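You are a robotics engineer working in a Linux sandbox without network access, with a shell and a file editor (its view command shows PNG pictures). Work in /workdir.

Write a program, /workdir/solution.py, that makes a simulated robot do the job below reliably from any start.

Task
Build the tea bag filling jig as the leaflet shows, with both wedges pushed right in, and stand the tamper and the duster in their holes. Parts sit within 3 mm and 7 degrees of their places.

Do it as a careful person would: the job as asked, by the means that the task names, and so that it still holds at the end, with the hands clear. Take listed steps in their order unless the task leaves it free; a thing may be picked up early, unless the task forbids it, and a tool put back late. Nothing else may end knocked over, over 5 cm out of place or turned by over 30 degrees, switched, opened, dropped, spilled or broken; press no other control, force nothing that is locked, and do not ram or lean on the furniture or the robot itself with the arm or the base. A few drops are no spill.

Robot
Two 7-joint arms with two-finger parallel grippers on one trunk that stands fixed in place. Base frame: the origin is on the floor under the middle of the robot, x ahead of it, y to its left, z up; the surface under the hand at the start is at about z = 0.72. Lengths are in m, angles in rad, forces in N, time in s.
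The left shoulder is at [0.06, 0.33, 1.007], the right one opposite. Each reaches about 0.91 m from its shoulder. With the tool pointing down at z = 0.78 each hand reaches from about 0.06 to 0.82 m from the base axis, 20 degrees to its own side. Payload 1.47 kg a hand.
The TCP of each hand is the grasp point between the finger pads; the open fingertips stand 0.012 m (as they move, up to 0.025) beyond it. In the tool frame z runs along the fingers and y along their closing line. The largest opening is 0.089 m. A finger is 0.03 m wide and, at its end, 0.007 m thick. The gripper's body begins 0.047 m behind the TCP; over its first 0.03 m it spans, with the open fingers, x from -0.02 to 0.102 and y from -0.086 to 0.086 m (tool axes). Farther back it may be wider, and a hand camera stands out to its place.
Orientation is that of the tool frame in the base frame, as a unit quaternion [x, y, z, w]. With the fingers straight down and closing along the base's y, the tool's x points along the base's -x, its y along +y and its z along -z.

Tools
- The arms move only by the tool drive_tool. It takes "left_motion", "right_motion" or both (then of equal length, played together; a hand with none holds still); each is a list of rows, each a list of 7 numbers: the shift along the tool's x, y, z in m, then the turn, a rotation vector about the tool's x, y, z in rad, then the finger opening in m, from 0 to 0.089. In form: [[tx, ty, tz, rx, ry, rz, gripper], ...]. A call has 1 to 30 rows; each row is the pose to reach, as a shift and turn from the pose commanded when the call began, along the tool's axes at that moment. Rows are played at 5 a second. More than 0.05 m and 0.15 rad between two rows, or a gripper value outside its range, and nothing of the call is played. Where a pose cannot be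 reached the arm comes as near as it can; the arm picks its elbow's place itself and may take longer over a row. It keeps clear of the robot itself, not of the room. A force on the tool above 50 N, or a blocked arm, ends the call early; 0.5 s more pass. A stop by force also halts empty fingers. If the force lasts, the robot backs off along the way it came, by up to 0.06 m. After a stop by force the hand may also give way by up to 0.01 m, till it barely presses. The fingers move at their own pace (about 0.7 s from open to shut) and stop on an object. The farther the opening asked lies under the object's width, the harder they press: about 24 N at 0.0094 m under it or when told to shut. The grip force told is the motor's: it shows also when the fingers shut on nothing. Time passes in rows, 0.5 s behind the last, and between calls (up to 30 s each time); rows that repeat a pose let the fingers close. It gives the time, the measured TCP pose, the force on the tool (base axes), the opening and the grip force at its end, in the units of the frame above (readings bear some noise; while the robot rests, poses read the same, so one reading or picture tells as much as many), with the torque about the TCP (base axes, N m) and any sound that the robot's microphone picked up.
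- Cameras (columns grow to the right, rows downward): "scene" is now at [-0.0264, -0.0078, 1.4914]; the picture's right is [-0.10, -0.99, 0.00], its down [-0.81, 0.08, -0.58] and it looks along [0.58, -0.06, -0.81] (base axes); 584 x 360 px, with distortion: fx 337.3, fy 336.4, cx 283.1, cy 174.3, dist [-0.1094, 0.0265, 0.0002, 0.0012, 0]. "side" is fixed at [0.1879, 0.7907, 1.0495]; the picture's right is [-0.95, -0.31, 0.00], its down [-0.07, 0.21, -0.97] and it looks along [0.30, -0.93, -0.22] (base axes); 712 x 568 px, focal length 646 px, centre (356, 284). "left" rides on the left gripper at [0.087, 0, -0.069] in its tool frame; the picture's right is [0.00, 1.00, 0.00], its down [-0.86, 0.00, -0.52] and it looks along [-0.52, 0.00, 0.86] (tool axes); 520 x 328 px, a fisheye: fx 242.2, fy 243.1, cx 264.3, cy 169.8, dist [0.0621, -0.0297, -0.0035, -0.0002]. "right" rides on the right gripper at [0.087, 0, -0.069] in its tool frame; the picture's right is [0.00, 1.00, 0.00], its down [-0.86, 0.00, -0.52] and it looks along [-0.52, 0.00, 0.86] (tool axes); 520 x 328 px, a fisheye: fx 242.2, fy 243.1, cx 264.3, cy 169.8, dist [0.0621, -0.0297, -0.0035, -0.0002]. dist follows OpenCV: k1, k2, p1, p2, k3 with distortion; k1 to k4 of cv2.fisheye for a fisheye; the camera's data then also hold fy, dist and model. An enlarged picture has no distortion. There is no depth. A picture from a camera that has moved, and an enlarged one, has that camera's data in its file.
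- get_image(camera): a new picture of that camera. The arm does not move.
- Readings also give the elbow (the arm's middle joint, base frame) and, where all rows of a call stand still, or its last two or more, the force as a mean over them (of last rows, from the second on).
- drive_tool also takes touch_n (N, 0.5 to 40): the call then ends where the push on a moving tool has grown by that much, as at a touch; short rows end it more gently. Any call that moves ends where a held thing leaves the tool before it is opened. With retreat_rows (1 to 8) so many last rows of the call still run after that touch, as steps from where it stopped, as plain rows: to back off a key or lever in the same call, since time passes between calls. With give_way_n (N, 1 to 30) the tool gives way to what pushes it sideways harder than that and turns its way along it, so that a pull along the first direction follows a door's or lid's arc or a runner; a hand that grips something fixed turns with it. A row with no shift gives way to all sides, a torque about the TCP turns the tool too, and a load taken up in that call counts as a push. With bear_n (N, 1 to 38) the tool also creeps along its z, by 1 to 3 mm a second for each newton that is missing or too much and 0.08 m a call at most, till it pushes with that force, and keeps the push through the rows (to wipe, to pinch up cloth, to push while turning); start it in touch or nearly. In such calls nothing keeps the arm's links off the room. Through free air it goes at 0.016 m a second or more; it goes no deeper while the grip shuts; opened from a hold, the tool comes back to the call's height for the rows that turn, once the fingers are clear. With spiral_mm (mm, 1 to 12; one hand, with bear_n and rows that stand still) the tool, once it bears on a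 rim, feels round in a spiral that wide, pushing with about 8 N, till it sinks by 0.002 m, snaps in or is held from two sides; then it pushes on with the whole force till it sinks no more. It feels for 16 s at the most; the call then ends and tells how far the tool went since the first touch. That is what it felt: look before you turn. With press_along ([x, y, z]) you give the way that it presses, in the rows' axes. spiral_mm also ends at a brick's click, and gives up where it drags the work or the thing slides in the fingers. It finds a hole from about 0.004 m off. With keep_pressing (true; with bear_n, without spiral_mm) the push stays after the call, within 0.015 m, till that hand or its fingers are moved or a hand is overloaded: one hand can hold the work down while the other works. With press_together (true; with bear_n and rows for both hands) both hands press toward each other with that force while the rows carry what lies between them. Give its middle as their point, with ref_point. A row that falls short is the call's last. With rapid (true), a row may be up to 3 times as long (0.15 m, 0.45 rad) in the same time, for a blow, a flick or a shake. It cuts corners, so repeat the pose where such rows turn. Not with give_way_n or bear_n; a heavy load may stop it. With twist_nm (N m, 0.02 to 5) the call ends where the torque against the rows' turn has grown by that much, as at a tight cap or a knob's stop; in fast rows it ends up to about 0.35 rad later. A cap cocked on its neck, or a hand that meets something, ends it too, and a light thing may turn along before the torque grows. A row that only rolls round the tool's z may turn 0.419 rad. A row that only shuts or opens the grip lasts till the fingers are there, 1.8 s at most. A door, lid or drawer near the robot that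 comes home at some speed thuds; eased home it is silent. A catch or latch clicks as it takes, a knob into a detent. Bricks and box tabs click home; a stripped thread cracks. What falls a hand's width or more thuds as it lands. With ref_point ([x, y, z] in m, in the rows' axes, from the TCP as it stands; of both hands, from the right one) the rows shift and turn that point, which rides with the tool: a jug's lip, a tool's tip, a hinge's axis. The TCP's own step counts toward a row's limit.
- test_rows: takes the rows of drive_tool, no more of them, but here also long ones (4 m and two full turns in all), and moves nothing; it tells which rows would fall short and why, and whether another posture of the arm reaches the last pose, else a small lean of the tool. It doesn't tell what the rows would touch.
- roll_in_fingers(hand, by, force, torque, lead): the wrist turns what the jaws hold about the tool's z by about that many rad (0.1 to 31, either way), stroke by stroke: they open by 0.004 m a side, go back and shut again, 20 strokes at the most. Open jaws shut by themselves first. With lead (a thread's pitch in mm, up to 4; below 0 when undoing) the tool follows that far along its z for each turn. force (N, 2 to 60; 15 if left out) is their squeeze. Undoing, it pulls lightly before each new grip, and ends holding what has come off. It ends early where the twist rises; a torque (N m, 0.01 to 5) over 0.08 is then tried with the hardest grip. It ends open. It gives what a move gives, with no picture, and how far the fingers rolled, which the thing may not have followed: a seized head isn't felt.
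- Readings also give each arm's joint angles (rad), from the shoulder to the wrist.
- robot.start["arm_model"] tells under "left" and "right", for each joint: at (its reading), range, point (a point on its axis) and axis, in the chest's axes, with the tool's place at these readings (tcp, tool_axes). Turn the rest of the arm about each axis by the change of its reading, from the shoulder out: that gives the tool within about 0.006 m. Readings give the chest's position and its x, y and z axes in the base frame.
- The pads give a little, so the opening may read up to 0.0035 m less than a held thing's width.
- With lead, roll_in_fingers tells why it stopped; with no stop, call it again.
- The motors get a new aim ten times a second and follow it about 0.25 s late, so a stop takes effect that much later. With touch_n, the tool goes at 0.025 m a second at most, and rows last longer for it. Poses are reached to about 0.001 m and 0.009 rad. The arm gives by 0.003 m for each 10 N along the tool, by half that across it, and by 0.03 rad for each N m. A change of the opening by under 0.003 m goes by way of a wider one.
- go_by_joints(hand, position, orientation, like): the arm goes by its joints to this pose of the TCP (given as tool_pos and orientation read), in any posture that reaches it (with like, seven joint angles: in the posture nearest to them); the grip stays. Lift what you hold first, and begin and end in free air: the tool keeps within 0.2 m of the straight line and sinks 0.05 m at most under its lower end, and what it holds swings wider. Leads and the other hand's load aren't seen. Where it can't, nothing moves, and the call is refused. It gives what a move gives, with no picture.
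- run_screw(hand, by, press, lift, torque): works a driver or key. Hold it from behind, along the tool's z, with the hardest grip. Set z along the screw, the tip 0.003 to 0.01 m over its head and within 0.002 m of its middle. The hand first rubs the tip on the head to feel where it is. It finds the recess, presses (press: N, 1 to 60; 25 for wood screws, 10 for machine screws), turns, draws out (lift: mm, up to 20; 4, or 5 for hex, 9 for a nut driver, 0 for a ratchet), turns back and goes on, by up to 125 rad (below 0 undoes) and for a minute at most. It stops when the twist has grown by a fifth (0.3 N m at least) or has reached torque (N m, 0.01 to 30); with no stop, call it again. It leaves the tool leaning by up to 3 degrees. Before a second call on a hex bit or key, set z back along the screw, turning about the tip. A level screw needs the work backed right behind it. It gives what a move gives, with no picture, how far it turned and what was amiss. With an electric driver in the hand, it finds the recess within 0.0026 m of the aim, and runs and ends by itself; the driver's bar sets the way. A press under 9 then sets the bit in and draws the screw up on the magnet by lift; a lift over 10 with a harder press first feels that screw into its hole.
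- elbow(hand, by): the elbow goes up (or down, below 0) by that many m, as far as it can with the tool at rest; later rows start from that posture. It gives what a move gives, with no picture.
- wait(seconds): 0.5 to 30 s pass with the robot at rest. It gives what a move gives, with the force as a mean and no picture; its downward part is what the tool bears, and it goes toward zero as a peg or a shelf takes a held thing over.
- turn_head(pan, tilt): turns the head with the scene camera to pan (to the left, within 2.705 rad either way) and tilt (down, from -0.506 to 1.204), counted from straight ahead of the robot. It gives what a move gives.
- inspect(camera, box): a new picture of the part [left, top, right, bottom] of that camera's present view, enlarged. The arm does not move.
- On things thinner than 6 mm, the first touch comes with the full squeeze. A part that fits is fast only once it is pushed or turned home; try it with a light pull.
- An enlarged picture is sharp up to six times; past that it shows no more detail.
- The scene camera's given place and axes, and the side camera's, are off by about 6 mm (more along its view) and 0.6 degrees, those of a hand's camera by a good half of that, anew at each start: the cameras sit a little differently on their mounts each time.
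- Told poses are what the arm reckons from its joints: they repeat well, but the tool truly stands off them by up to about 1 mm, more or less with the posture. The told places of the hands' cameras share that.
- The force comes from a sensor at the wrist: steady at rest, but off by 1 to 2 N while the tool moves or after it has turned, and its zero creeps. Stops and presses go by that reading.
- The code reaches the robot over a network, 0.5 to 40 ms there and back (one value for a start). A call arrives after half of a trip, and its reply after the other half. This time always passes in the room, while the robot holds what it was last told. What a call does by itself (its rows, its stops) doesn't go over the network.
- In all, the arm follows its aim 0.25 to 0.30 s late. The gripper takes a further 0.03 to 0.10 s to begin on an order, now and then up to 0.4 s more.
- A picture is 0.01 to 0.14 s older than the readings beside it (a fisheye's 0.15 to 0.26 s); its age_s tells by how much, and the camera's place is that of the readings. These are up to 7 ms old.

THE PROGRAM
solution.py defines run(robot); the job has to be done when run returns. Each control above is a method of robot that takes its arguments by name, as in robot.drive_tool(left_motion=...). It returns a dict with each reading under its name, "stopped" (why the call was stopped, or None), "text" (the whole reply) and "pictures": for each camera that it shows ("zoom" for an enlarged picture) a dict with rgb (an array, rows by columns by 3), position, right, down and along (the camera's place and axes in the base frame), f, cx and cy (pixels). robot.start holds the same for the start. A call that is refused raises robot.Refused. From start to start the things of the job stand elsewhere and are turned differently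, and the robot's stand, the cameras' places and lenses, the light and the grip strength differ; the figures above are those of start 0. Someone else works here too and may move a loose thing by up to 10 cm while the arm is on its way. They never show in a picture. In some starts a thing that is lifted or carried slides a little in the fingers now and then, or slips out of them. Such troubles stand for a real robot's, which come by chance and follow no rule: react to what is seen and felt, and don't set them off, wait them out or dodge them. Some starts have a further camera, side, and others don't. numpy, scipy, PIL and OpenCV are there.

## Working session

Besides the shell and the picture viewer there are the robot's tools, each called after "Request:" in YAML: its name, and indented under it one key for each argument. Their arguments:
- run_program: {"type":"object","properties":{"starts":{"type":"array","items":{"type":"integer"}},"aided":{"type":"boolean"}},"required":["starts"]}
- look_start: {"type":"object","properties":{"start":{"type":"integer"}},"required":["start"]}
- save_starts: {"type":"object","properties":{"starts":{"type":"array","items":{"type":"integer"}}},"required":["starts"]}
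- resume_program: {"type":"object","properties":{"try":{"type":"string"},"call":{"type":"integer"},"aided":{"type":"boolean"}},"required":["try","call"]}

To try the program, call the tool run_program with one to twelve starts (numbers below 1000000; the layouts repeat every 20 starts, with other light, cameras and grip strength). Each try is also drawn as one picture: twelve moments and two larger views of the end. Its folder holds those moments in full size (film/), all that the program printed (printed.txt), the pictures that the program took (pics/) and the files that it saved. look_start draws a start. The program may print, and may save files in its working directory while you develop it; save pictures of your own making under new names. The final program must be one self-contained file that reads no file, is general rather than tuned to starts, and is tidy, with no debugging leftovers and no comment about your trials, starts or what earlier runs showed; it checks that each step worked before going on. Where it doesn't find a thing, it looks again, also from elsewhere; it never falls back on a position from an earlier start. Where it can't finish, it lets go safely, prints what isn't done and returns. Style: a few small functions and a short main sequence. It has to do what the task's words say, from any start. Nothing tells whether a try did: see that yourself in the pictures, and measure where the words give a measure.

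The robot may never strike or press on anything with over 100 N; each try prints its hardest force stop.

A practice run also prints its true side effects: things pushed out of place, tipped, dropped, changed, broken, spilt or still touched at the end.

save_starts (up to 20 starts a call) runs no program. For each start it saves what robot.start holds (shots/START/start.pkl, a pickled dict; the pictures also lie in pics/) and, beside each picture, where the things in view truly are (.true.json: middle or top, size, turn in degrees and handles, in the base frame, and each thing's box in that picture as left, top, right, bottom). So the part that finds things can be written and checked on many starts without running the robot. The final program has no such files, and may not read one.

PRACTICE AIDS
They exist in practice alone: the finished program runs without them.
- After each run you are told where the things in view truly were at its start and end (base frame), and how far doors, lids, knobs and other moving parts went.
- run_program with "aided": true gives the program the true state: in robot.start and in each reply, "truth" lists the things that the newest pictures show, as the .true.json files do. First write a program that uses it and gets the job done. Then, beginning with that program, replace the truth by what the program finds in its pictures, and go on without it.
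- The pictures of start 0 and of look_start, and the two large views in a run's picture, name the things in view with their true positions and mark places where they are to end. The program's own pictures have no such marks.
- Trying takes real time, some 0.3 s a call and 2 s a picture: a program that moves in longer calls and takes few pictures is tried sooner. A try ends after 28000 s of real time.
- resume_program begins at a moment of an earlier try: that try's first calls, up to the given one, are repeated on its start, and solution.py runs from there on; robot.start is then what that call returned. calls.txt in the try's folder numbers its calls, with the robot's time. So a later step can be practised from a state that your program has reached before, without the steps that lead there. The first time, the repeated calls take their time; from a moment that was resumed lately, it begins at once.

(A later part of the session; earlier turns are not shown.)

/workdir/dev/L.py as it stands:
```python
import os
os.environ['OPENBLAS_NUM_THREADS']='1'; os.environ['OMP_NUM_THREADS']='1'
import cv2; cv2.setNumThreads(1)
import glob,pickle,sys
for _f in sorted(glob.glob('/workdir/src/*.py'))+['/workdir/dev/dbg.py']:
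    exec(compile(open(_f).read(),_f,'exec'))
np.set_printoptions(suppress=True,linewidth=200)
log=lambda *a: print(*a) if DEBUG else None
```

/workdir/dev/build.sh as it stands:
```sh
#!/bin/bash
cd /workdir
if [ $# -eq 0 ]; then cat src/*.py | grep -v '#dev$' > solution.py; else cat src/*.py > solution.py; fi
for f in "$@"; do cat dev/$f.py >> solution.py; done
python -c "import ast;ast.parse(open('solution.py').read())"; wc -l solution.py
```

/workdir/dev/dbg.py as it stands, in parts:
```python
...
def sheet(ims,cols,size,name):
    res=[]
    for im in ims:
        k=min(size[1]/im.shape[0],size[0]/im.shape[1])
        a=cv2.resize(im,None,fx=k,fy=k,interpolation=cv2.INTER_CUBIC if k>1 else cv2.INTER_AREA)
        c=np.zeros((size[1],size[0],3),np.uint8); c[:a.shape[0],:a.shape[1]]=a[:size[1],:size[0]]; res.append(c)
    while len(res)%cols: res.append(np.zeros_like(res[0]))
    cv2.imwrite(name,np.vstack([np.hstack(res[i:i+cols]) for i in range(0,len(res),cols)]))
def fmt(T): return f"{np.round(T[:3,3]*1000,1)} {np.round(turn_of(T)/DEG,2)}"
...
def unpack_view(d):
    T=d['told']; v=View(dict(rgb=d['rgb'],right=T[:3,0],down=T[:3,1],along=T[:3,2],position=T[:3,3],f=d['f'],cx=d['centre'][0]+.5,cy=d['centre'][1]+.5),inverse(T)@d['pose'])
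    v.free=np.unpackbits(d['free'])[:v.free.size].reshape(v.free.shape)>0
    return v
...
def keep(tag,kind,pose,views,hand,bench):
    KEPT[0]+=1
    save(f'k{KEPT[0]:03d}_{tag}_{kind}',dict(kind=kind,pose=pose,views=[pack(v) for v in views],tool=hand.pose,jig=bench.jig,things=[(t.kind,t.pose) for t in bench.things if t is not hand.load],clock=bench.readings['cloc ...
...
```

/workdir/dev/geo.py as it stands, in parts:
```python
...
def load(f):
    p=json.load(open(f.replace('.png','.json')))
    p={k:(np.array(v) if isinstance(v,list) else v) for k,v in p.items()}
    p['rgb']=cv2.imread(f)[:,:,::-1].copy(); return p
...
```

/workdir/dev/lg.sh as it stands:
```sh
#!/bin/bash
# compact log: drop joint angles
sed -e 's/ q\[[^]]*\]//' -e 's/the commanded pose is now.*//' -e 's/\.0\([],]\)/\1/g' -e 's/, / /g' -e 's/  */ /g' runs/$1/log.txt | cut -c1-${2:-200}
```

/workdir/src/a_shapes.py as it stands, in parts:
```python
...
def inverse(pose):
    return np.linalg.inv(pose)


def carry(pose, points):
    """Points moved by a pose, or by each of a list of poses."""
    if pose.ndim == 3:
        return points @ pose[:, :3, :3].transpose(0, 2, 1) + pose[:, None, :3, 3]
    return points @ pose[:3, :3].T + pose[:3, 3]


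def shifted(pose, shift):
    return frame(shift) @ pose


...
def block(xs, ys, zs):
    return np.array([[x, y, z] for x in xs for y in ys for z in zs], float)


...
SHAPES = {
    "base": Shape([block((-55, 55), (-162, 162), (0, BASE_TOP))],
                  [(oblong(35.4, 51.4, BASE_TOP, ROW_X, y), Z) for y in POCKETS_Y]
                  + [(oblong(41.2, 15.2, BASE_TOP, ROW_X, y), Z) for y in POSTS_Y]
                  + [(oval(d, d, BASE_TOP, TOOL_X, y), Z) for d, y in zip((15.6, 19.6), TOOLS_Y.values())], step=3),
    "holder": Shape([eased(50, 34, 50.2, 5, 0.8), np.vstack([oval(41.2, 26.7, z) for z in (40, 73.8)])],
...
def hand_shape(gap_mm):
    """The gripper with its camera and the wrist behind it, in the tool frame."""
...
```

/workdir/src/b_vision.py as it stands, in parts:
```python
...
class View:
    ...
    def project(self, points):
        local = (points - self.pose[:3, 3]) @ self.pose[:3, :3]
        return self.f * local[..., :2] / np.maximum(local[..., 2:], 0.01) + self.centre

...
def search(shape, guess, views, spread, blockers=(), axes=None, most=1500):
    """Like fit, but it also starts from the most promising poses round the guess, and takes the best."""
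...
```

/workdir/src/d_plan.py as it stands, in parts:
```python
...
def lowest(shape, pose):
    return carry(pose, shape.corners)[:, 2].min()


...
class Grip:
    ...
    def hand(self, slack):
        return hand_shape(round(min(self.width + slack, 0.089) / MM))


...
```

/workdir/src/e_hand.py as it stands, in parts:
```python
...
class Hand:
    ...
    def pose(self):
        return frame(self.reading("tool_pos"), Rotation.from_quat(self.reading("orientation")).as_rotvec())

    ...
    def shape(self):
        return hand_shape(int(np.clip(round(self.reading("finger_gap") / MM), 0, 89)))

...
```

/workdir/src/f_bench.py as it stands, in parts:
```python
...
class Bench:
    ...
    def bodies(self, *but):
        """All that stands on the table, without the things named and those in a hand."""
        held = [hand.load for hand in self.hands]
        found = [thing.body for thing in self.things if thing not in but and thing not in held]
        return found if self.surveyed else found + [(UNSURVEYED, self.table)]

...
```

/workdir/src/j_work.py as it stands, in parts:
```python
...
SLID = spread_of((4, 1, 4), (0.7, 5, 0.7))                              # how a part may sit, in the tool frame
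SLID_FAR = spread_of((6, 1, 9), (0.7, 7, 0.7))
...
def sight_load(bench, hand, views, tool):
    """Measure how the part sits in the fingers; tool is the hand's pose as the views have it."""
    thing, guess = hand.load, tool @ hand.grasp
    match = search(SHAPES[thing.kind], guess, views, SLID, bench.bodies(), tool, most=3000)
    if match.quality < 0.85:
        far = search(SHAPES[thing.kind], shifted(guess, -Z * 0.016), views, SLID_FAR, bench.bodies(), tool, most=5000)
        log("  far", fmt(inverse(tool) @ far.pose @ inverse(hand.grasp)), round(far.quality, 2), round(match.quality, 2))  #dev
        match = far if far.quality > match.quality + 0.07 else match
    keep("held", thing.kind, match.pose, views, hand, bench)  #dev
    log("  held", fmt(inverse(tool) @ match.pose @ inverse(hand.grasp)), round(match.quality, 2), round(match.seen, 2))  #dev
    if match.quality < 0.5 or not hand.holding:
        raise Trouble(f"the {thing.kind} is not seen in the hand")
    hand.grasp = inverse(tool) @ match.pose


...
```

View /workdir/v/far.png

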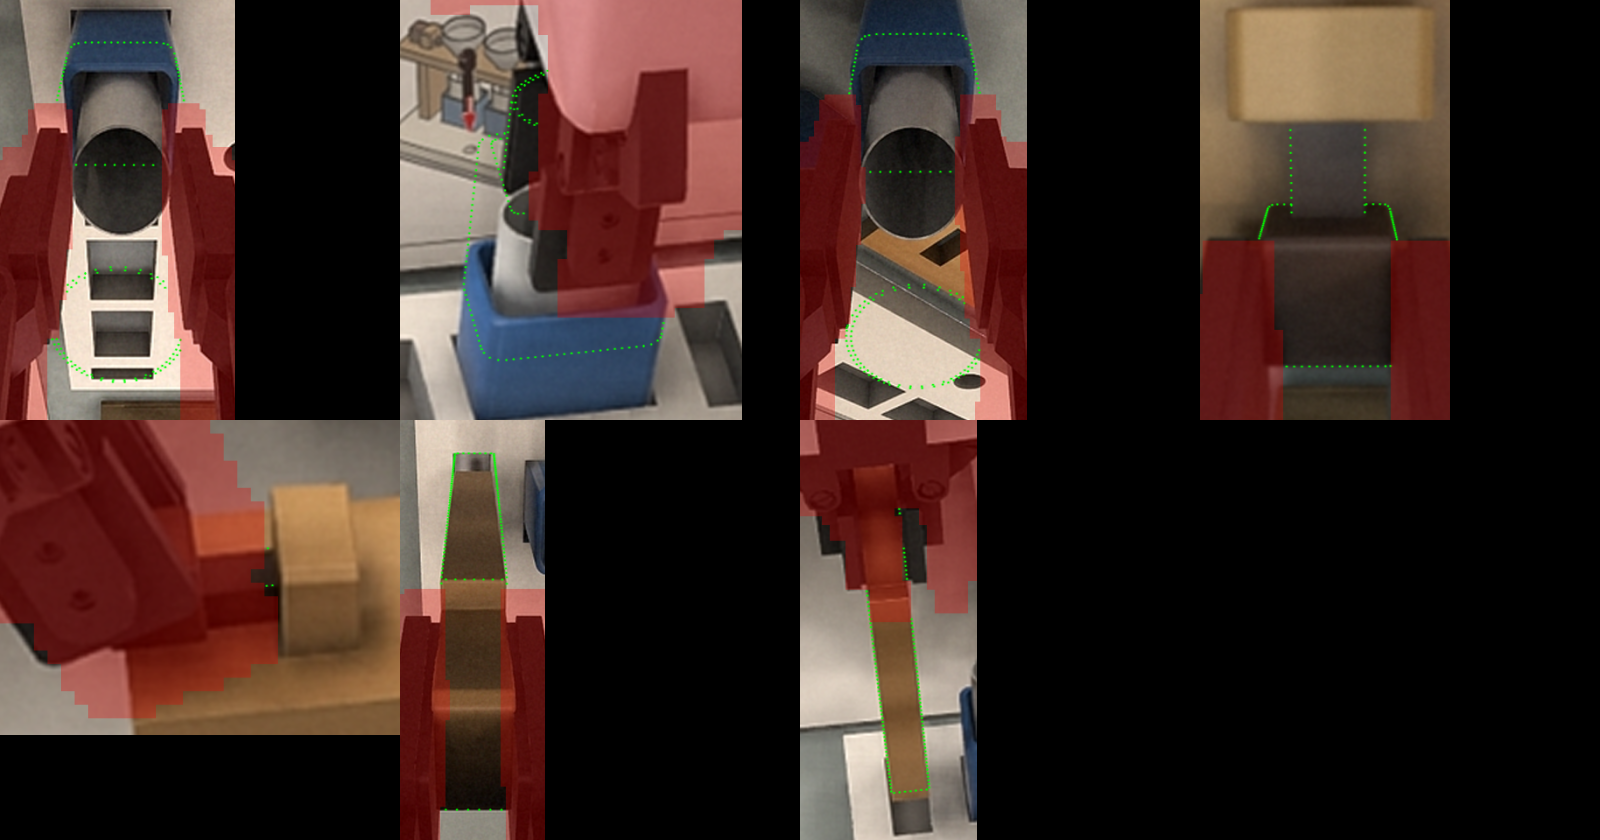

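```bash
cd /workdir; python - <<'E'
import re
p='src/j_work.py'; s=open(p).read()
a=s.index('    thing, guess = hand.load, tool @ hand.grasp\n'); b=s.index('    keep("held"')
s=s[:a]+'''    thing, shape, guess = hand.load, SHAPES[hand.load.kind], tool @ hand.grasp
    match = search(shape, guess, views, SLID, bench.bodies(), tool, most=3000)
    overlap = carry(guess, shape.corners)[:, 2].max() - lowest(hand.shape, tool)
    for sunk in np.arange(0.016, overlap - 0.005, 0.018):
        if match.quality < 0.85:
            far = search(shape, shifted(guess, -Z * sunk), views, SLID_FAR, bench.bodies(), tool, most=5000)
            log("  far", fmt(inverse(tool) @ far.pose @ inverse(hand.grasp)), round(far.quality, 2), round(match.quality, 2))  #dev
            if far.quality > match.quality + 0.07 and far.seen > 0.7 * match.seen:
                match = far
'''+s[b:]
open(p,'w').write(s)
E
cat > dev/t28.py <<'E'
exec(open('/workdir/dev/L.py').read())
# far search on kept held sightings
for f in sys.argv[1:]:
    d=pickle.load(open(f,'rb')); vs=[unpack_view(v) for v in d['views']]; bl=[(SHAPES[t[0]],t[1]) for t in d['things']]; sh=SHAPES[d['kind']]; tool=d['tool']
    m=m0=search(sh,d['pose'],vs,SLID,bl,tool,most=3000)
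    overlap=carry(d['pose'],sh.corners)[:,2].max()-lowest(hand_shape(25),tool)
    for sunk in np.arange(0.016, overlap - 0.005, 0.018):
        if m.quality<0.85:
            far=search(sh,shifted(d['pose'],-Z*sunk),vs,SLID_FAR,bl,tool,most=5000)
            if far.quality > m.quality + 0.07 and far.seen > 0.7 * m.seen: m=far
    if m is not m0: print(f[5:],round(overlap*1000),round(m0.quality,2),round(m.quality,2),round(m0.seen,2),round(m.seen,2),fmt(inverse(tool)@m.pose@inverse(d['pose'])@tool),flush=True)
E
(timeout 550 python dev/t28.py runs/018_start{29,1,3,6}/k*held* > /tmp/a.txt 2>&1 &) ; timeout 550 python dev/t28.py runs/018_start{22,27,34,37}/k*held*; sleep 5; cat /tmp/a.txt
```

```text
018_start34/k047_held_funnel.pkl 40 0.68 0.97 0.52 0.5 [ 0.9  0.1 -2.4] [0.03 1.36 0.14]
018_start34/k067_held_funnel.pkl 39 0.76 0.95 0.54 0.5 [ 0.5 -0.  -2.3] [0.05 1.88 0.1 ]
018_start29/k002_held_holder.pkl 47 0.43 0.73 0.39 0.5 [ 0.4  0.4 37.8] [ 0.12 -0.46 -0.01]
018_start29/k003_held_holder.pkl 48 0.42 0.79 0.46 0.58 [ 3.9 -0.6 34.8] [-0.01 -1.12  0.22]
018_start1/k018_held_upright.pkl 35 0.65 0.96 0.6 0.65 [ 0.1 -0.1 23.1] [ 0.2  -0.68  0.29]
018_start1/k019_held_upright.pkl 34 0.75 0.96 0.6 0.61 [ 0.3 -0.3 21.4] [-0.   -0.81  0.26]
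018_start1/k020_held_upright.pkl 34 0.76 0.96 0.64 0.64 [ 0.7 -0.4 20.5] [ 0.07 -1.38  0.21]
018_start1/k021_held_upright.pkl 34 0.71 0.92 0.61 0.58 [-0.4 -0.6 21.5] [-0.12 -0.59  0.1 ]
018_start1/k022_held_upright.pkl 35 0.78 0.96 0.62 0.61 [ 0.4 -0.7 21.1] [ 0.09 -0.93  0.14]
018_start1/k023_held_upright.pkl 34 0.81 0.95 0.69 0.69 [ 0.7 -0.8 20.3] [-0.04 -0.83  0.02]
018_start1/k024_held_upright.pkl 33 0.74 1.0 0.63 0.67 [ 3.1 -0.8 18.1] [-0.07 -3.24 -0.33]
```

```bash
cd /workdir; dev/build.sh dbg; cat > dev/mem.sh <<'E'
#!/bin/bash
while true; do echo "$(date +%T) $(free -m | awk '/Mem/{print $3}') $(ps -eo rss,cmd --sort=-rss | sed -n 2,3p | awk '{printf "%d:%s ", $1/1024, $3}')"; sleep 10; done
E
chmod +x dev/mem.sh; (nohup dev/mem.sh > /tmp/mem.txt 2>&1 &)
```

```text
1840 solution.py
```

Request:
run_program:
  starts: [1,47,54,49,57,28,36,24]

```text
start 1: the program ran to its end; ended at 754 s after 473 calls; force stops 0; side effects: none; picture: runs/019_start1/film.png
truly, at the start (base frame, m): jig base middle [0.59, -0.115, 0.732], turned -90.0 degrees; bag holder middle [0.536, -0.408, 0.757], turned -1.0 degrees; bag holder middle [0.424, -0.454, 0.757], turned 93.0 degrees; bag holder middle [0.409, -0.114, 0.757], turned 93.0 degrees; bag holder middle [0.523, -0.479, 0.757], turned -123.0 degrees; upright middle [0.438, -0.356, 0.783], turned 117.0 degrees; upright middle [0.387, -0.269, 0.783], turned -163.0 degrees; funnel bar middle [0.481, -0.129, 0.726], turned -92.0 degrees; locking wedge middle [0.416, 0.158, 0.729], turned 177.0 degrees; locking wedge middle [0.431, 0.26, 0.729], turned -24.0 degrees; leaf funnel middle [0.613, 0.096, 0.757], turned -66.0 degrees; leaf funnel middle [0.522, 0.107, 0.757], turned 163.0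 degrees; leaf funnel middle [0.397, 0.021, 0.757], turned -156.0 degrees; leaf funnel middle [0.6, 0.309, 0.757], turned 172.0 degrees; leaf tamper middle [0.619, -0.463, 0.771], turned -90.0 degrees; leaf duster middle [0.619, -0.518, 0.772], turned -90.0 degrees
truly, at the end (base frame, m): jig base middle [0.59, -0.115, 0.732], turned -90.0 degrees; bag holder middle [0.611, -0.022, 0.765], turned -90.0 degrees; bag holder middle [0.61, -0.083, 0.765], turned 90.0 degrees; bag holder middle [0.61, -0.146, 0.765], turned 90.0 degrees; bag holder middle [0.61, -0.208, 0.765], turned -90.0 degrees; upright middle [0.61, -0.255, 0.791], turned 90.0 degrees; upright middle [0.61, 0.025, 0.791], turned -90.0 degrees; funnel bar middle [0.611, -0.116, 0.83], turned -90.0 degrees; locking wedge middle [0.611, -0.263, 0.845], turned -90.0 degrees; locking wedge middle [0.611, 0.03, 0.845], turned 90.0 degrees; leaf funnel middle [0.611, -0.023, 0.83], turned -78.0 degrees; leaf funnel middle [0.612, -0.209, 0.83], turned 130.0 degrees; leaf funnel middle [0.612, -0.146, 0.83], turned 174.0 degrees; leaf funnel middle [0.612, -0.085, 0.83], turned 141.0 degrees; leaf tamper middle [0.556, -0.065, 0.775], turned -43.0 degrees; leaf duster middle [0.556, -0.165, 0.776], turned -61.0 degrees
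The jig is built.

start 47: the program ran to its end; ended at 802 s after 491 calls; force stops 0; side effects: none; picture: runs/019_start47/film.png
truly, at the start (base frame, m): jig base middle [0.59, -0.015, 0.732], turned -90.0 degrees; bag holder middle [0.413, -0.084, 0.757], turned -134.0 degrees; bag holder middle [0.437, -0.387, 0.757], turned -133.0 degrees; bag holder middle [0.486, -0.266, 0.757], turned -83.0 degrees; bag holder middle [0.395, -0.233, 0.757], turned -10.0 degrees; upright middle [0.549, -0.252, 0.783], turned -14.0 degrees; upright middle [0.619, -0.271, 0.787], turned -88.0 degrees; funnel bar middle [0.488, -0.037, 0.726], turned -90.0 degrees; locking wedge middle [0.407, 0.225, 0.729], turned -139.0 degrees; locking wedge middle [0.371, 0.285, 0.729], turned -133.0 degrees; leaf funnel middle [0.448, 0.322, 0.757], turned 17.0 degrees; leaf funnel middle [0.609, 0.313, 0.761], turned -91.0 degrees; leaf funnel middle [0.557, 0.201, 0.757], turned -102.0 degrees; leaf funnel middle [0.489, 0.405, 0.757], turned 153.0 degrees; leaf tamper middle [0.621, -0.326, 0.771], turned -88.0 degrees; leaf duster middle [0.623, -0.381, 0.772], turned -88.0 degrees
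truly, at the end (base frame, m): jig base middle [0.59, -0.015, 0.732], turned -90.0 degrees; bag holder middle [0.61, 0.016, 0.765], turned -90.0 degrees; bag holder middle [0.61, -0.108, 0.765], turned -91.0 degrees; bag holder middle [0.611, 0.078, 0.765], turned -90.0 degrees; bag holder middle [0.609, -0.045, 0.765], turned -90.0 degrees; upright middle [0.61, 0.125, 0.791], turned 90.0 degrees; upright middle [0.61, -0.155, 0.791], turned -90.0 degrees; funnel bar middle [0.61, -0.016, 0.83], turned -90.0 degrees; locking wedge middle [0.61, -0.163, 0.845], turned -90.0 degrees; locking wedge middle [0.611, 0.13, 0.845], turned 90.0 degrees; leaf funnel middle [0.61, 0.015, 0.83], turned -15.0 degrees; leaf funnel middle [0.61, -0.108, 0.83], turned -136.0 degrees; leaf funnel middle [0.61, 0.078, 0.83], turned -131.0 degrees; leaf funnel middle [0.61, -0.047, 0.83], turned 113.0 degrees; leaf tamper middle [0.556, 0.035, 0.775], turned -43.0 degrees; leaf duster middle [0.556, -0.065, 0.776], turned -49.0 degrees
The jig is built.

start 54: the program ran to its end; ended at 1001 s after 623 calls; force stops 0; side effects: none; picture: runs/019_start54/film.png
truly, at the start (base frame, m): jig base middle [0.64, -0.015, 0.732], turned -90.0 degrees; bag holder middle [0.462, -0.396, 0.757], turned -170.0 degrees; bag holder middle [0.569, -0.252, 0.757], turned -136.0 degrees; bag holder middle [0.554, -0.411, 0.757], turned 104.0 degrees; bag holder middle [0.437, -0.223, 0.757], turned -139.0 degrees; upright middle [0.511, -0.287, 0.783], turned 173.0 degrees; upright middle [0.509, -0.347, 0.783], turned -90.0 degrees; funnel bar middle [0.537, -0.019, 0.726], turned -89.0 degrees; locking wedge middle [0.516, 0.203, 0.729], turned -111.0 degrees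; locking wedge middle [0.442, 0.256, 0.729], turned 4.0 degrees; leaf funnel middle [0.576, 0.34, 0.757], turned -131.0 degrees; leaf funnel middle [0.663, 0.319, 0.761], turned -82.0 degrees; leaf funnel middle [0.446, 0.177, 0.757], turned -163.0 degrees; leaf funnel middle [0.463, 0.31, 0.757], turned 178.0 degrees; leaf tamper middle [0.656, -0.337, 0.771], turned -99.0 degrees; leaf duster middle [0.648, -0.391, 0.772], turned -99.0 degrees
truly, at the end (base frame, m): jig base middle [0.64, -0.015, 0.732], turned -90.0 degrees; bag holder middle [0.66, -0.046, 0.765], turned 90.0 degrees; bag holder middle [0.661, 0.016, 0.765], turned 90.0 degrees; bag holder middle [0.66, 0.078, 0.765], turned 90.0 degrees; bag holder middle [0.66, -0.108, 0.765], turned -90.0 degrees; upright middle [0.66, 0.125, 0.791], turned -90.0 degrees; upright middle [0.66, -0.155, 0.791], turned -90.0 degrees; funnel bar middle [0.661, -0.015, 0.83], turned -90.0 degrees; locking wedge middle [0.66, -0.161, 0.845], turned -90.0 degrees; locking wedge middle [0.661, 0.131, 0.845], turned 90.0 degrees; leaf funnel middle [0.661, -0.046, 0.83], turned -162.0 degrees; leaf funnel middle [0.661, 0.016, 0.83], turned -120.0 degrees; leaf funnel middle [0.661, 0.078, 0.83], turned -165.0 degrees; leaf funnel middle [0.66, -0.108, 0.83], turned 133.0 degrees; leaf tamper middle [0.606, 0.035, 0.775], turned -46.0 degrees; leaf duster middle [0.606, -0.065, 0.776], turned -60.0 degrees
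The jig is built.

start 49: the program ran to its end; ended at 893 s after 539 calls; force stops 0; side effects: none; picture: runs/019_start49/film.png
truly, at the start (base frame, m): jig base middle [0.69, -0.165, 0.732], turned -90.0 degrees; bag holder middle [0.492, -0.385, 0.757], turned -106.0 degrees; bag holder middle [0.512, -0.501, 0.757], turned -92.0 degrees; bag holder middle [0.513, -0.24, 0.757], turned -100.0 degrees; bag holder middle [0.595, -0.398, 0.757], turned -1.0 degrees; upright middle [0.634, -0.529, 0.783], turned -39.0 degrees; upright middle [0.571, -0.492, 0.783], turned -4.0 degrees; funnel bar middle [0.585, -0.165, 0.726], turned -88.0 degrees; locking wedge middle [0.52, 0.071, 0.729], turned 36.0 degrees; locking wedge middle [0.5, 0.227, 0.729], turned -47.0 degrees; leaf funnel middle [0.618, 0.243, 0.757], turned -132.0 degrees; leaf funnel middle [0.721, 0.234, 0.757], turned 144.0 degrees; leaf funnel middle [0.494, -0.098, 0.757], turned 168.0 degrees; leaf funnel middle [0.551, 0.148, 0.757], turned -179.0 degrees; leaf tamper middle [0.732, -0.495, 0.771], turned -90.0 degrees; leaf duster middle [0.732, -0.55, 0.772], turned -90.0 degrees
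truly, at the end (base frame, m): jig base middle [0.69, -0.165, 0.732], turned -90.0 degrees; bag holder middle [0.71, -0.258, 0.765], turned -90.0 degrees; bag holder middle [0.71, -0.072, 0.765], turned -90.0 degrees; bag holder middle [0.71, -0.197, 0.765], turned -90.0 degrees; bag holder middle [0.71, -0.134, 0.765], turned -89.0 degrees; upright middle [0.71, -0.025, 0.791], turned 89.0 degrees; upright middle [0.71, -0.305, 0.791], turned 90.0 degrees; funnel bar middle [0.711, -0.165, 0.83], turned -90.0 degrees; locking wedge middle [0.711, -0.019, 0.845], turned 89.0 degrees; locking wedge middle [0.711, -0.312, 0.845], turned -90.0 degrees; leaf funnel middle [0.71, -0.072, 0.83], turned 150.0 degrees; leaf funnel middle [0.711, -0.134, 0.83], turned 144.0 degrees; leaf funnel middle [0.711, -0.258, 0.83], turned 154.0 degrees; leaf funnel middle [0.711, -0.197, 0.83], turned 155.0 degrees; leaf tamper middle [0.656, -0.115, 0.775], turned -60.0 degrees; leaf duster middle [0.656, -0.216, 0.776], turned -63.0 degrees
Setback: the fingers did not close on the funnel.
The jig is built.

start 57: the program ran to its end; ended at 852 s after 534 calls; force stops 0; side effects: none; picture: runs/019_start57/film.png
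truly, at the start (base frame, m): jig base middle [0.64, -0.115, 0.732], turned -90.0 degrees; bag holder middle [0.454, -0.168, 0.757], turned 16.0 degrees; bag holder middle [0.434, -0.52, 0.757], turned -44.0 degrees; bag holder middle [0.515, -0.488, 0.757], turned -81.0 degrees; bag holder middle [0.579, -0.459, 0.757], turned 117.0 degrees; upright middle [0.501, -0.412, 0.783], turned -19.0 degrees; upright middle [0.558, -0.342, 0.783], turned 52.0 degrees; funnel bar middle [0.543, -0.096, 0.726], turned 91.0 degrees; locking wedge middle [0.452, 0.125, 0.729], turned -76.0 degrees; locking wedge middle [0.495, 0.177, 0.729], turned -173.0 degrees; leaf funnel middle [0.47, -0.027, 0.757], turned -180.0 degrees; leaf funnel middle [0.551, 0.291, 0.757], turned 79.0 degrees; leaf funnel middle [0.572, 0.131, 0.761], turned -89.0 degrees; leaf funnel middle [0.665, 0.254, 0.757], turned -70.0 degrees; leaf tamper middle [0.679, -0.444, 0.771], turned -89.0 degrees; leaf duster middle [0.68, -0.499, 0.772], turned -89.0 degrees
truly, at the end (base frame, m): jig base middle [0.64, -0.115, 0.732], turned -90.0 degrees; bag holder middle [0.66, -0.208, 0.765], turned -90.0 degrees; bag holder middle [0.66, -0.083, 0.765], turned -90.0 degrees; bag holder middle [0.66, -0.022, 0.765], turned -90.0 degrees; bag holder middle [0.66, -0.146, 0.765], turned 91.0 degrees; upright middle [0.66, 0.025, 0.791], turned 90.0 degrees; upright middle [0.66, -0.255, 0.791], turned 90.0 degrees; funnel bar middle [0.66, -0.115, 0.83], turned 90.0 degrees; locking wedge middle [0.661, -0.263, 0.845], turned -90.0 degrees; locking wedge middle [0.661, 0.031, 0.845], turned 90.0 degrees; leaf funnel middle [0.66, -0.208, 0.83], turned 151.0 degrees; leaf funnel middle [0.661, -0.022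, 0.83], turned 49.0 degrees; leaf funnel middle [0.66, -0.146, 0.83], turned -119.0 degrees; leaf funnel middle [0.661, -0.084, 0.83], turned -82.0 degrees; leaf tamper middle [0.606, -0.064, 0.775], turned -46.0 degrees; leaf duster middle [0.606, -0.166, 0.776], turned -60.0 degrees
Setback: the right hand was stopped on its way (stopped (right hand): the held thing left the tool; the commanded pose is now the measured one).
The jig is built.

start 28: the program ran to its end; ended at 823 s after 517 calls; force stops 0; side effects: none; picture: runs/019_start28/film.png
truly, at the start (base frame, m): jig base middle [0.59, -0.115, 0.732], turned -90.0 degrees; bag holder middle [0.393, -0.483, 0.757], turned 76.0 degrees; bag holder middle [0.475, -0.351, 0.757], turned -97.0 degrees; bag holder middle [0.547, -0.359, 0.757], turned 153.0 degrees; bag holder middle [0.474, -0.503, 0.757], turned 10.0 degrees; upright middle [0.548, -0.531, 0.783], turned -89.0 degrees; upright middle [0.41, -0.267, 0.783], turned 129.0 degrees; funnel bar middle [0.482, -0.091, 0.726], turned -89.0 degrees; locking wedge middle [0.382, 0.078, 0.729], turned -22.0 degrees; locking wedge middle [0.407, 0.179, 0.729], turned 63.0 degrees; leaf funnel middle [0.517, 0.275, 0.757], turned -21.0 degrees; leaf funnel middle [0.488, 0.185, 0.757], turned 8.0 degrees; leaf funnel middle [0.39, -0.015, 0.757], turned -40.0 degrees; leaf funnel middle [0.596, 0.097, 0.757], turned 69.0 degrees; leaf tamper middle [0.632, -0.445, 0.771], turned -90.0 degrees; leaf duster middle [0.632, -0.5, 0.772], turned -90.0 degrees
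truly, at the end (base frame, m): jig base middle [0.59, -0.115, 0.732], turned -90.0 degrees; bag holder middle [0.61, -0.208, 0.765], turned 89.0 degrees; bag holder middle [0.61, -0.084, 0.765], turned -90.0 degrees; bag holder middle [0.61, -0.146, 0.765], turned 90.0 degrees; bag holder middle [0.61, -0.022, 0.765], turned 90.0 degrees; upright middle [0.61, 0.025, 0.791], turned 90.0 degrees; upright middle [0.61, -0.255, 0.791], turned 90.0 degrees; funnel bar middle [0.61, -0.115, 0.83], turned -90.0 degrees; locking wedge middle [0.611, 0.031, 0.845], turned 90.0 degrees; locking wedge middle [0.611, -0.263, 0.845], turned -90.0 degrees; leaf funnel middle [0.61, -0.085, 0.83], turned -51.0 degrees; leaf funnel middle [0.61, -0.022, 0.83], turned -9.0 degrees; leaf funnel middle [0.61, -0.209, 0.83], turned -73.0 degrees; leaf funnel middle [0.61, -0.146, 0.83], turned 85.0 degrees; leaf tamper middle [0.557, -0.065, 0.775], turned -48.0 degrees; leaf duster middle [0.556, -0.165, 0.776], turned -60.0 degrees
The jig is built.

start 36: the program ran to its end; ended at 1003 s after 613 calls; force stops 0; side effects: none; picture: runs/019_start36/film.png
truly, at the start (base frame, m): jig base middle [0.64, -0.165, 0.732], turned -90.0 degrees; bag holder middle [0.453, -0.323, 0.757], turned 162.0 degrees; bag holder middle [0.481, -0.538, 0.757], turned 140.0 degrees; bag holder middle [0.547, -0.429, 0.757], turned -136.0 degrees; bag holder middle [0.574, -0.568, 0.757], turned -15.0 degrees; upright middle [0.582, -0.517, 0.783], turned -106.0 degrees; upright middle [0.477, -0.393, 0.783], turned -23.0 degrees; funnel bar middle [0.531, -0.151, 0.726], turned 89.0 degrees; locking wedge middle [0.462, -0.04, 0.729], turned -145.0 degrees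; locking wedge middle [0.465, 0.153, 0.729], turned -93.0 degrees; leaf funnel middle [0.548, 0.22, 0.757], turned 140.0 degrees; leaf funnel middle [0.666, 0.236, 0.757], turned -45.0 degrees; leaf funnel middle [0.537, 0.125, 0.757], turned -58.0 degrees; leaf funnel middle [0.64, 0.037, 0.757], turned -88.0 degrees; leaf tamper middle [0.664, -0.478, 0.771], turned -88.0 degrees; leaf duster middle [0.665, -0.533, 0.772], turned -88.0 degrees
truly, at the end (base frame, m): jig base middle [0.64, -0.165, 0.732], turned -90.0 degrees; bag holder middle [0.66, -0.196, 0.765], turned 90.0 degrees; bag holder middle [0.659, -0.258, 0.765], turned 90.0 degrees; bag holder middle [0.66, -0.134, 0.765], turned -90.0 degrees; bag holder middle [0.66, -0.072, 0.765], turned 90.0 degrees; upright middle [0.66, -0.305, 0.791], turned -90.0 degrees; upright middle [0.66, -0.025, 0.791], turned 90.0 degrees; funnel bar middle [0.661, -0.165, 0.83], turned 90.0 degrees; locking wedge middle [0.66, -0.311, 0.845], turned -90.0 degrees; locking wedge middle [0.661, -0.019, 0.845], turned 90.0 degrees; leaf funnel middle [0.662, -0.072, 0.83], turned 126.0 degrees; leaf funnel middle [0.661, -0.134, 0.83], turned -60.0 degrees; leaf funnel middle [0.661, -0.258, 0.83], turned -88.0 degrees; leaf funnel middle [0.662, -0.196, 0.83], turned -103.0 degrees; leaf tamper middle [0.606, -0.115, 0.775], turned -42.0 degrees; leaf duster middle [0.606, -0.215, 0.776], turned -57.0 degrees
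Setback: the holder is not where it was.
Setback: the holder is not where it was.
Setback: the right hand was stopped on its way (stopped (right hand): the held thing left the tool; the commanded pose is now the measured one).
The jig is built.

start 24: the program ran to its end; ended at 932 s after 553 calls; force stops 0; side effects: none; picture: runs/019_start24/film.png
truly, at the start (base frame, m): jig base middle [0.54, -0.165, 0.732], turned -90.0 degrees; bag holder middle [0.364, -0.487, 0.757], turned -31.0 degrees; bag holder middle [0.4, -0.404, 0.757], turned 148.0 degrees; bag holder middle [0.334, -0.394, 0.757], turned -82.0 degrees; bag holder middle [0.365, -0.568, 0.757], turned 101.0 degrees; upright middle [0.484, -0.52, 0.783], turned -2.0 degrees; upright middle [0.486, -0.582, 0.783], turned -179.0 degrees; funnel bar middle [0.376, -0.169, 0.726], turned -98.0 degrees; locking wedge middle [0.401, 0.167, 0.729], turned -160.0 degrees; locking wedge middle [0.352, 0.229, 0.729], turned -120.0 degrees; leaf funnel middle [0.487, 0.186, 0.761], turned -88.0 degrees; leaf funnel middle [0.561, 0.226, 0.757], turned -135.0 degrees; leaf funnel middle [0.411, 0.077, 0.757], turned 147.0 degrees; leaf funnel middle [0.507, 0.046, 0.757], turned -163.0 degrees; leaf tamper middle [0.557, -0.489, 0.771], turned -94.0 degrees; leaf duster middle [0.554, -0.544, 0.772], turned -94.0 degrees
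truly, at the end (base frame, m): jig base middle [0.54, -0.165, 0.732], turned -90.0 degrees; bag holder middle [0.56, -0.134, 0.765], turned -90.0 degrees; bag holder middle [0.561, -0.258, 0.765], turned 90.0 degrees; bag holder middle [0.56, -0.196, 0.765], turned -90.0 degrees; bag holder middle [0.56, -0.072, 0.765], turned -90.0 degrees; upright middle [0.56, -0.305, 0.791], turned 90.0 degrees; upright middle [0.56, -0.025, 0.791], turned -90.0 degrees; funnel bar middle [0.56, -0.165, 0.83], turned -90.0 degrees; locking wedge middle [0.56, -0.019, 0.845], turned 90.0 degrees; locking wedge middle [0.56, -0.311, 0.845], turned -90.0 degrees; leaf funnel middle [0.56, -0.071, 0.83], turned -105.0 degrees; leaf funnel middle [0.559, -0.134, 0.83], turned -165.0 degrees; leaf funnel middle [0.56, -0.197, 0.83], turned 121.0 degrees; leaf funnel middle [0.56, -0.259, 0.83], turned -30.0 degrees; leaf tamper middle [0.506, -0.115, 0.775], turned -43.0 degrees; leaf duster middle [0.506, -0.215, 0.776], turned -61.0 degrees
Setback: the funnel is not where it was.
The jig is built.
```

```bash
cd /workdir; sort -k2 -n -r /tmp/mem.txt | head -3; for s in 1 47 57 28 36 24; do echo == $s; dev/lg.sh 019_start$s 150 | grep -A14 '^PINCH' | grep -e PINCH -e seated -e wait | cut -c1-150; done; ls runs/019_start57 | grep -v pkl; ls runs/019_start57/film | head -30
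```

```text
13:30:30 3347 524:-u 517:-u 
13:30:20 3335 524:-u 517:-u 
13:30:10 3317 524:-u 517:-u 
== 1
PINCH right 12.5
 seated [ 0.3 0.1 -0.2] [ 0.13 -0.56 -0.38] 0.98 0.57
PINCH left 11.0
 seated [ 0.3 -0.3 -0.7] [ 0.12 -0.29 -0.83] 0.99 0.55
== 47
PINCH right 13.2
 seated [ 0.5 0.2 -0.2] [ 0.11 -0.74 -0.41] 0.94 0.58
PINCH left 13.7
 seated [ 0.2 -0.9 -0.4] [ 0.09 -0.37 0.47] 0.98 0.63
== 57
PINCH right 13.7
 seated [ 0.5 0.8 -0.4] [ 0.05 -0.61 -0.47] 0.93 0.57
PINCH left 13.4
 seated [ 0.4 -0.8 -0. ] [-0.17 -0.11 0.17] 0.9 0.68
== 28
PINCH right 10.6
 seated [ 0.5 0.9 -0.4] [ 0.04 -0.61 -0.41] 0.93 0.46
PINCH left 10.2
 seated [ 0.8 -0.6 -0.3] [ 0.23 -0.51 -0.61] 0.97 0.57
== 36
PINCH right 12.8
 seated [ 0.5 -0.3 -0.4] [ 0.12 -0.59 -0.13] 0.94 0.58
PINCH left 7.4
 seated [ 0.4 0.2 -0.1] [-0.05 -0.42 0.39] 0.97 0.68
== 24
PINCH right 13.1
 seated [ 0.4 0.5 -0.4] [ 0.04 -0.71 -0.03] 0.93 0.58
PINCH left 7.1
 seated [ 0.4 -0. -0.6] [ 0.12 -0.19 -0.27] 1.0 0.57
calls.txt
film
film.png
log.txt
pics
printed.txt
solution.py
00_0s.png
01_27s.png
02_99s.png
03_128s.png
04_161s.png
05_203s.png
06_282s.png
07_352s.png
08_438s.png
09_543s.png
10_751s.png
11_852s.png
```

```bash
cd /workdir; dev/lg.sh 019_start57 170 | grep -A12 '^PINCH' | cut -c1-170; tail -5 /tmp/mem.txt; awk '{print $1,$2,$3}' /tmp/mem.txt | sed -n '1~18p'; python - <<'E'
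import json,glob
f=glob.glob('/workdir/shots/1/pics/*scene.true.json')[0]
d=json.load(open(f)); print(d.keys()); print([t for t in d['things'] if 'wedge' in t['name']][:1]); print({k:v for k,v in d.items() if k!='things'})
E
```

```text
PINCH right 13.7
 #303 498s r drive [0 0 0 0 0 0 59.7] -> [659.6 -292.6 945.8] F[0 0.2 -0.4] g60.1 
 #304 500s r go_by -> [659.5 -269.9 901.3] F[0.3 -0.4 -2.2] g60.1 
 #305 502s r drive [-0.2 0.7 30.2 -0.1 -3.6 -0.2 59.7] {'touch_n': 4} -> [658.4 -271.6 871.1] F[0.1 0.2 0.5] g60.1 
 #306 504s r drive [0.9 -3 -0 -2.1 2.4 -0.2 41.6] -> [660.5 -268.2 871.2] F[0.1 -0.3 0.9] g41.0 
 #307 505s r drive [-1.2 -4.4 0.1 -2.1 2.4 -0.2 32] -> [659.5 -264.1 871] F[-0.4 -0.5 0.5] g32.0 
 #308 511s r drive [0 0 0 0 0 0 0] -> [659.3 -264.2 870.9] F[-0.1 -0.7 0.2] g32.0 
 #310 514s r drive [0 0 0 0 0 0 50] -> [659.3 -264.2 870.9] F[0 0.1 0.4] g50.0 
 #311 515s r drive [0.1 0.3 -60 -0 0 -0 50] -> [658.7 -264.3 930.8] F[-0.1 0 -0.5] g50.0 
 reg [-0.7 0.9 0.7] [ 0.02 0.03 -0.08] 0.91 0.29
 reg [ 0.7 -0. 0.1] [ 0.02 0.03 -0.01] 0.95 0.41
 seated [ 0.5 0.8 -0.4] [ 0.05 -0.61 -0.47] 0.93 0.57
PLAN wedge wedge left 2.47 [-144.9 291.3 0.4] [-3.7000e-01 6.0000e-02 -1.7329e+02] [ 20. 145.5 115. ] [ 0. 0. 90.]
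--
PINCH left 13.4
 #343 555s l drive [0 0 0 0 0 0 59.4] -> [659 64.3 947.5] F[-0.3 0.2 -0.3] g59.0 
 #344 558s l go_by -> [655.1 41.1 962.3] F[0 0 -0.4] g59.0 
 #345 560s l drive [-10.4 -0 59.1 0 -0 0 59.4] -> [655.3 40.8 901.1] F[0.3 0.1 -0.2] g59.0 
 #346 561s l drive [-5.5 -0.1 29 2.1 -1.3 -2 59.4] {'touch_n': 4} -> [654.2 41.2 872.4] F[-0.2 0.2 0] g59.0 
 #347 562s l drive [0.6 2.3 0.9 0.1 -1.3 -2.2 41.4] -> [654.9 38.7 870.7] F[-0.4 -0.3 0.4] g41.0 
 #348 564s l drive [0.2 4.5 -0.9 -0.8 0.7 7.8 32] -> [655 34 871.8] F[-0.2 0.2 -0.1] g32.0 
 #349 570s l drive [0 0 0 0 0 0 0] -> [655 34.1 871.9] F[-0.6 0.5 0.1] g32.0 
 #351 572s l drive [0 0 0 0 0 0 50] -> [655 34.1 871.9] F[-0.6 0 -0.5] g50.0 
 #352 574s l drive [10.3 -0.1 -59.1 -0 -0 -0 50] -> [655.4 34.3 932.2] F[-0.2 0 -0.4] g50.0 
 reg [ 0.2 -1.2 -0.6] [0.02 0.06 0.1 ] 0.89 0.28
 reg [ 0.6 -0.1 0.2] [ 0.02 -0.09 -0.02] 0.93 0.4
 seated [ 0.4 -0.8 -0. ] [-0.17 -0.11 0.17] 0.9 0.68
13:39:31 357 18:-I 13:--firecracker-init 
13:39:41 356 18:-I 13:--firecracker-init 
13:39:51 355 18:-I 13:--firecracker-init 
13:40:01 356 18:-I 13:--firecracker-init 
13:40:11 360 18:-I 13:--firecracker-init 
13:10:23 328 18:-I
13:13:23 2273 358:-u
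13:16:26 2632 443:-u
13:19:27 2795 523:-u
13:22:27 2912 524:-u
13:25:28 3048 524:-u
13:28:29 3074 524:-u
13:31:30 2365 524:-u
13:34:30 831 524:-u
13:37:31 366 18:-I
dict_keys(['time_s', 'things'])
[{'name': 'locking wedge', 'centre': [0.416, 0.158, 0.729], 'size': [0.039, 0.018, 0.018], 'yaw': 177.0, 'tilt': 0, 'foot_top_z': [0.72, 0.738], 'box': [208, 197, 215, 208]}]
{'time_s': 0.0}
```

View /workdir/runs/019_start57/film.png

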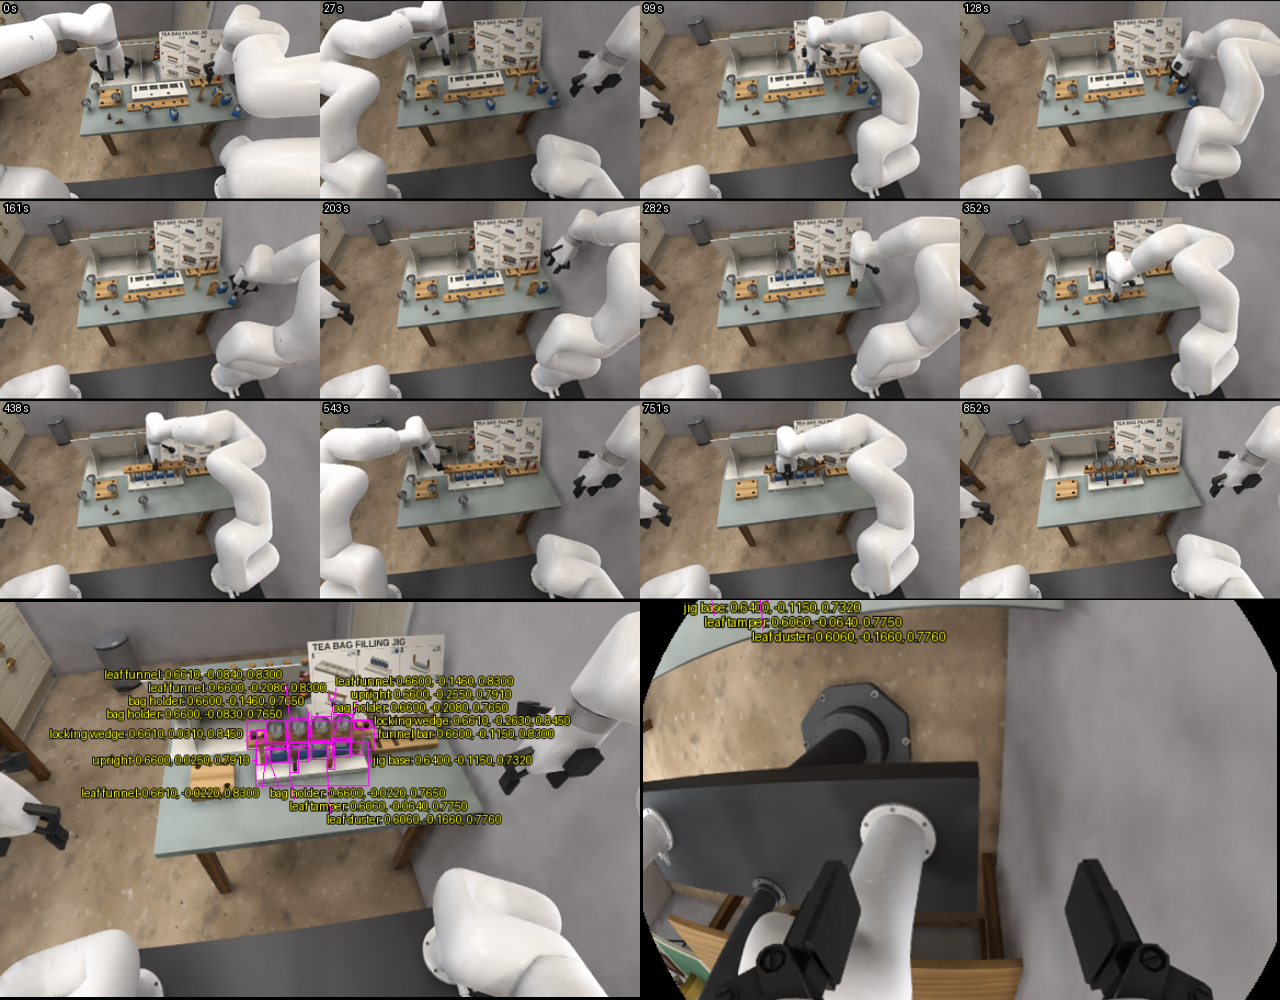

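```bash
cd /workdir; ls runs/019_start57/k*seated_wedge*; cat > dev/t29.py <<'E'
exec(open('/workdir/dev/L.py').read())
ims=[]
for f in sys.argv[1:]:
    d=pickle.load(open(f,'rb'))
    for v in map(unpack_view,d['views']):
        px=v.project(carry(d['pose'],block((-0.03,0.03),(-0.02,0.02),(0,0.022)))); lo=np.maximum(px.min(0),0).astype(int); hi=px.max(0).astype(int)
        im=(255*(v.rgb/255)**0.6).astype(np.uint8)[lo[1]:hi[1],lo[0]:hi[0],::-1]; ims.append(im)
sheet(ims,4,(400,400),'v/w.png')
E
python dev/t29.py $(ls runs/019_start57/k*seated_wedge* | sed -n '2p;4p') $(ls runs/019_start28/k*seated_wedge* | sed -n '2p;4p'); grep -h -A1 -e '^pick' runs/019_start57/log.txt | head -0; dev/lg.sh 019_start57 200 | grep -A2 '^pick' | grep -v touch_n | cut -c1-140 | grep -v '^--' | paste - - | awk '{print $2, $NF}'
```

```text
runs/019_start57/k037_seated_wedge.pkl
runs/019_start57/k038_seated_wedge.pkl
runs/019_start57/k043_seated_wedge.pkl
runs/019_start57/k044_seated_wedge.pkl
holder g33.8
holder g34.6
holder g33.8
holder g33.8
upright g14.0
upright g14.0
bar g54.0
bar g54.0
bar g54.0
wedge g18.0
wedge g18.0
funnel g50.4
funnel g50.8
funnel g51.5
funnel g51.1
tamper g22.0
duster g20.2
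```

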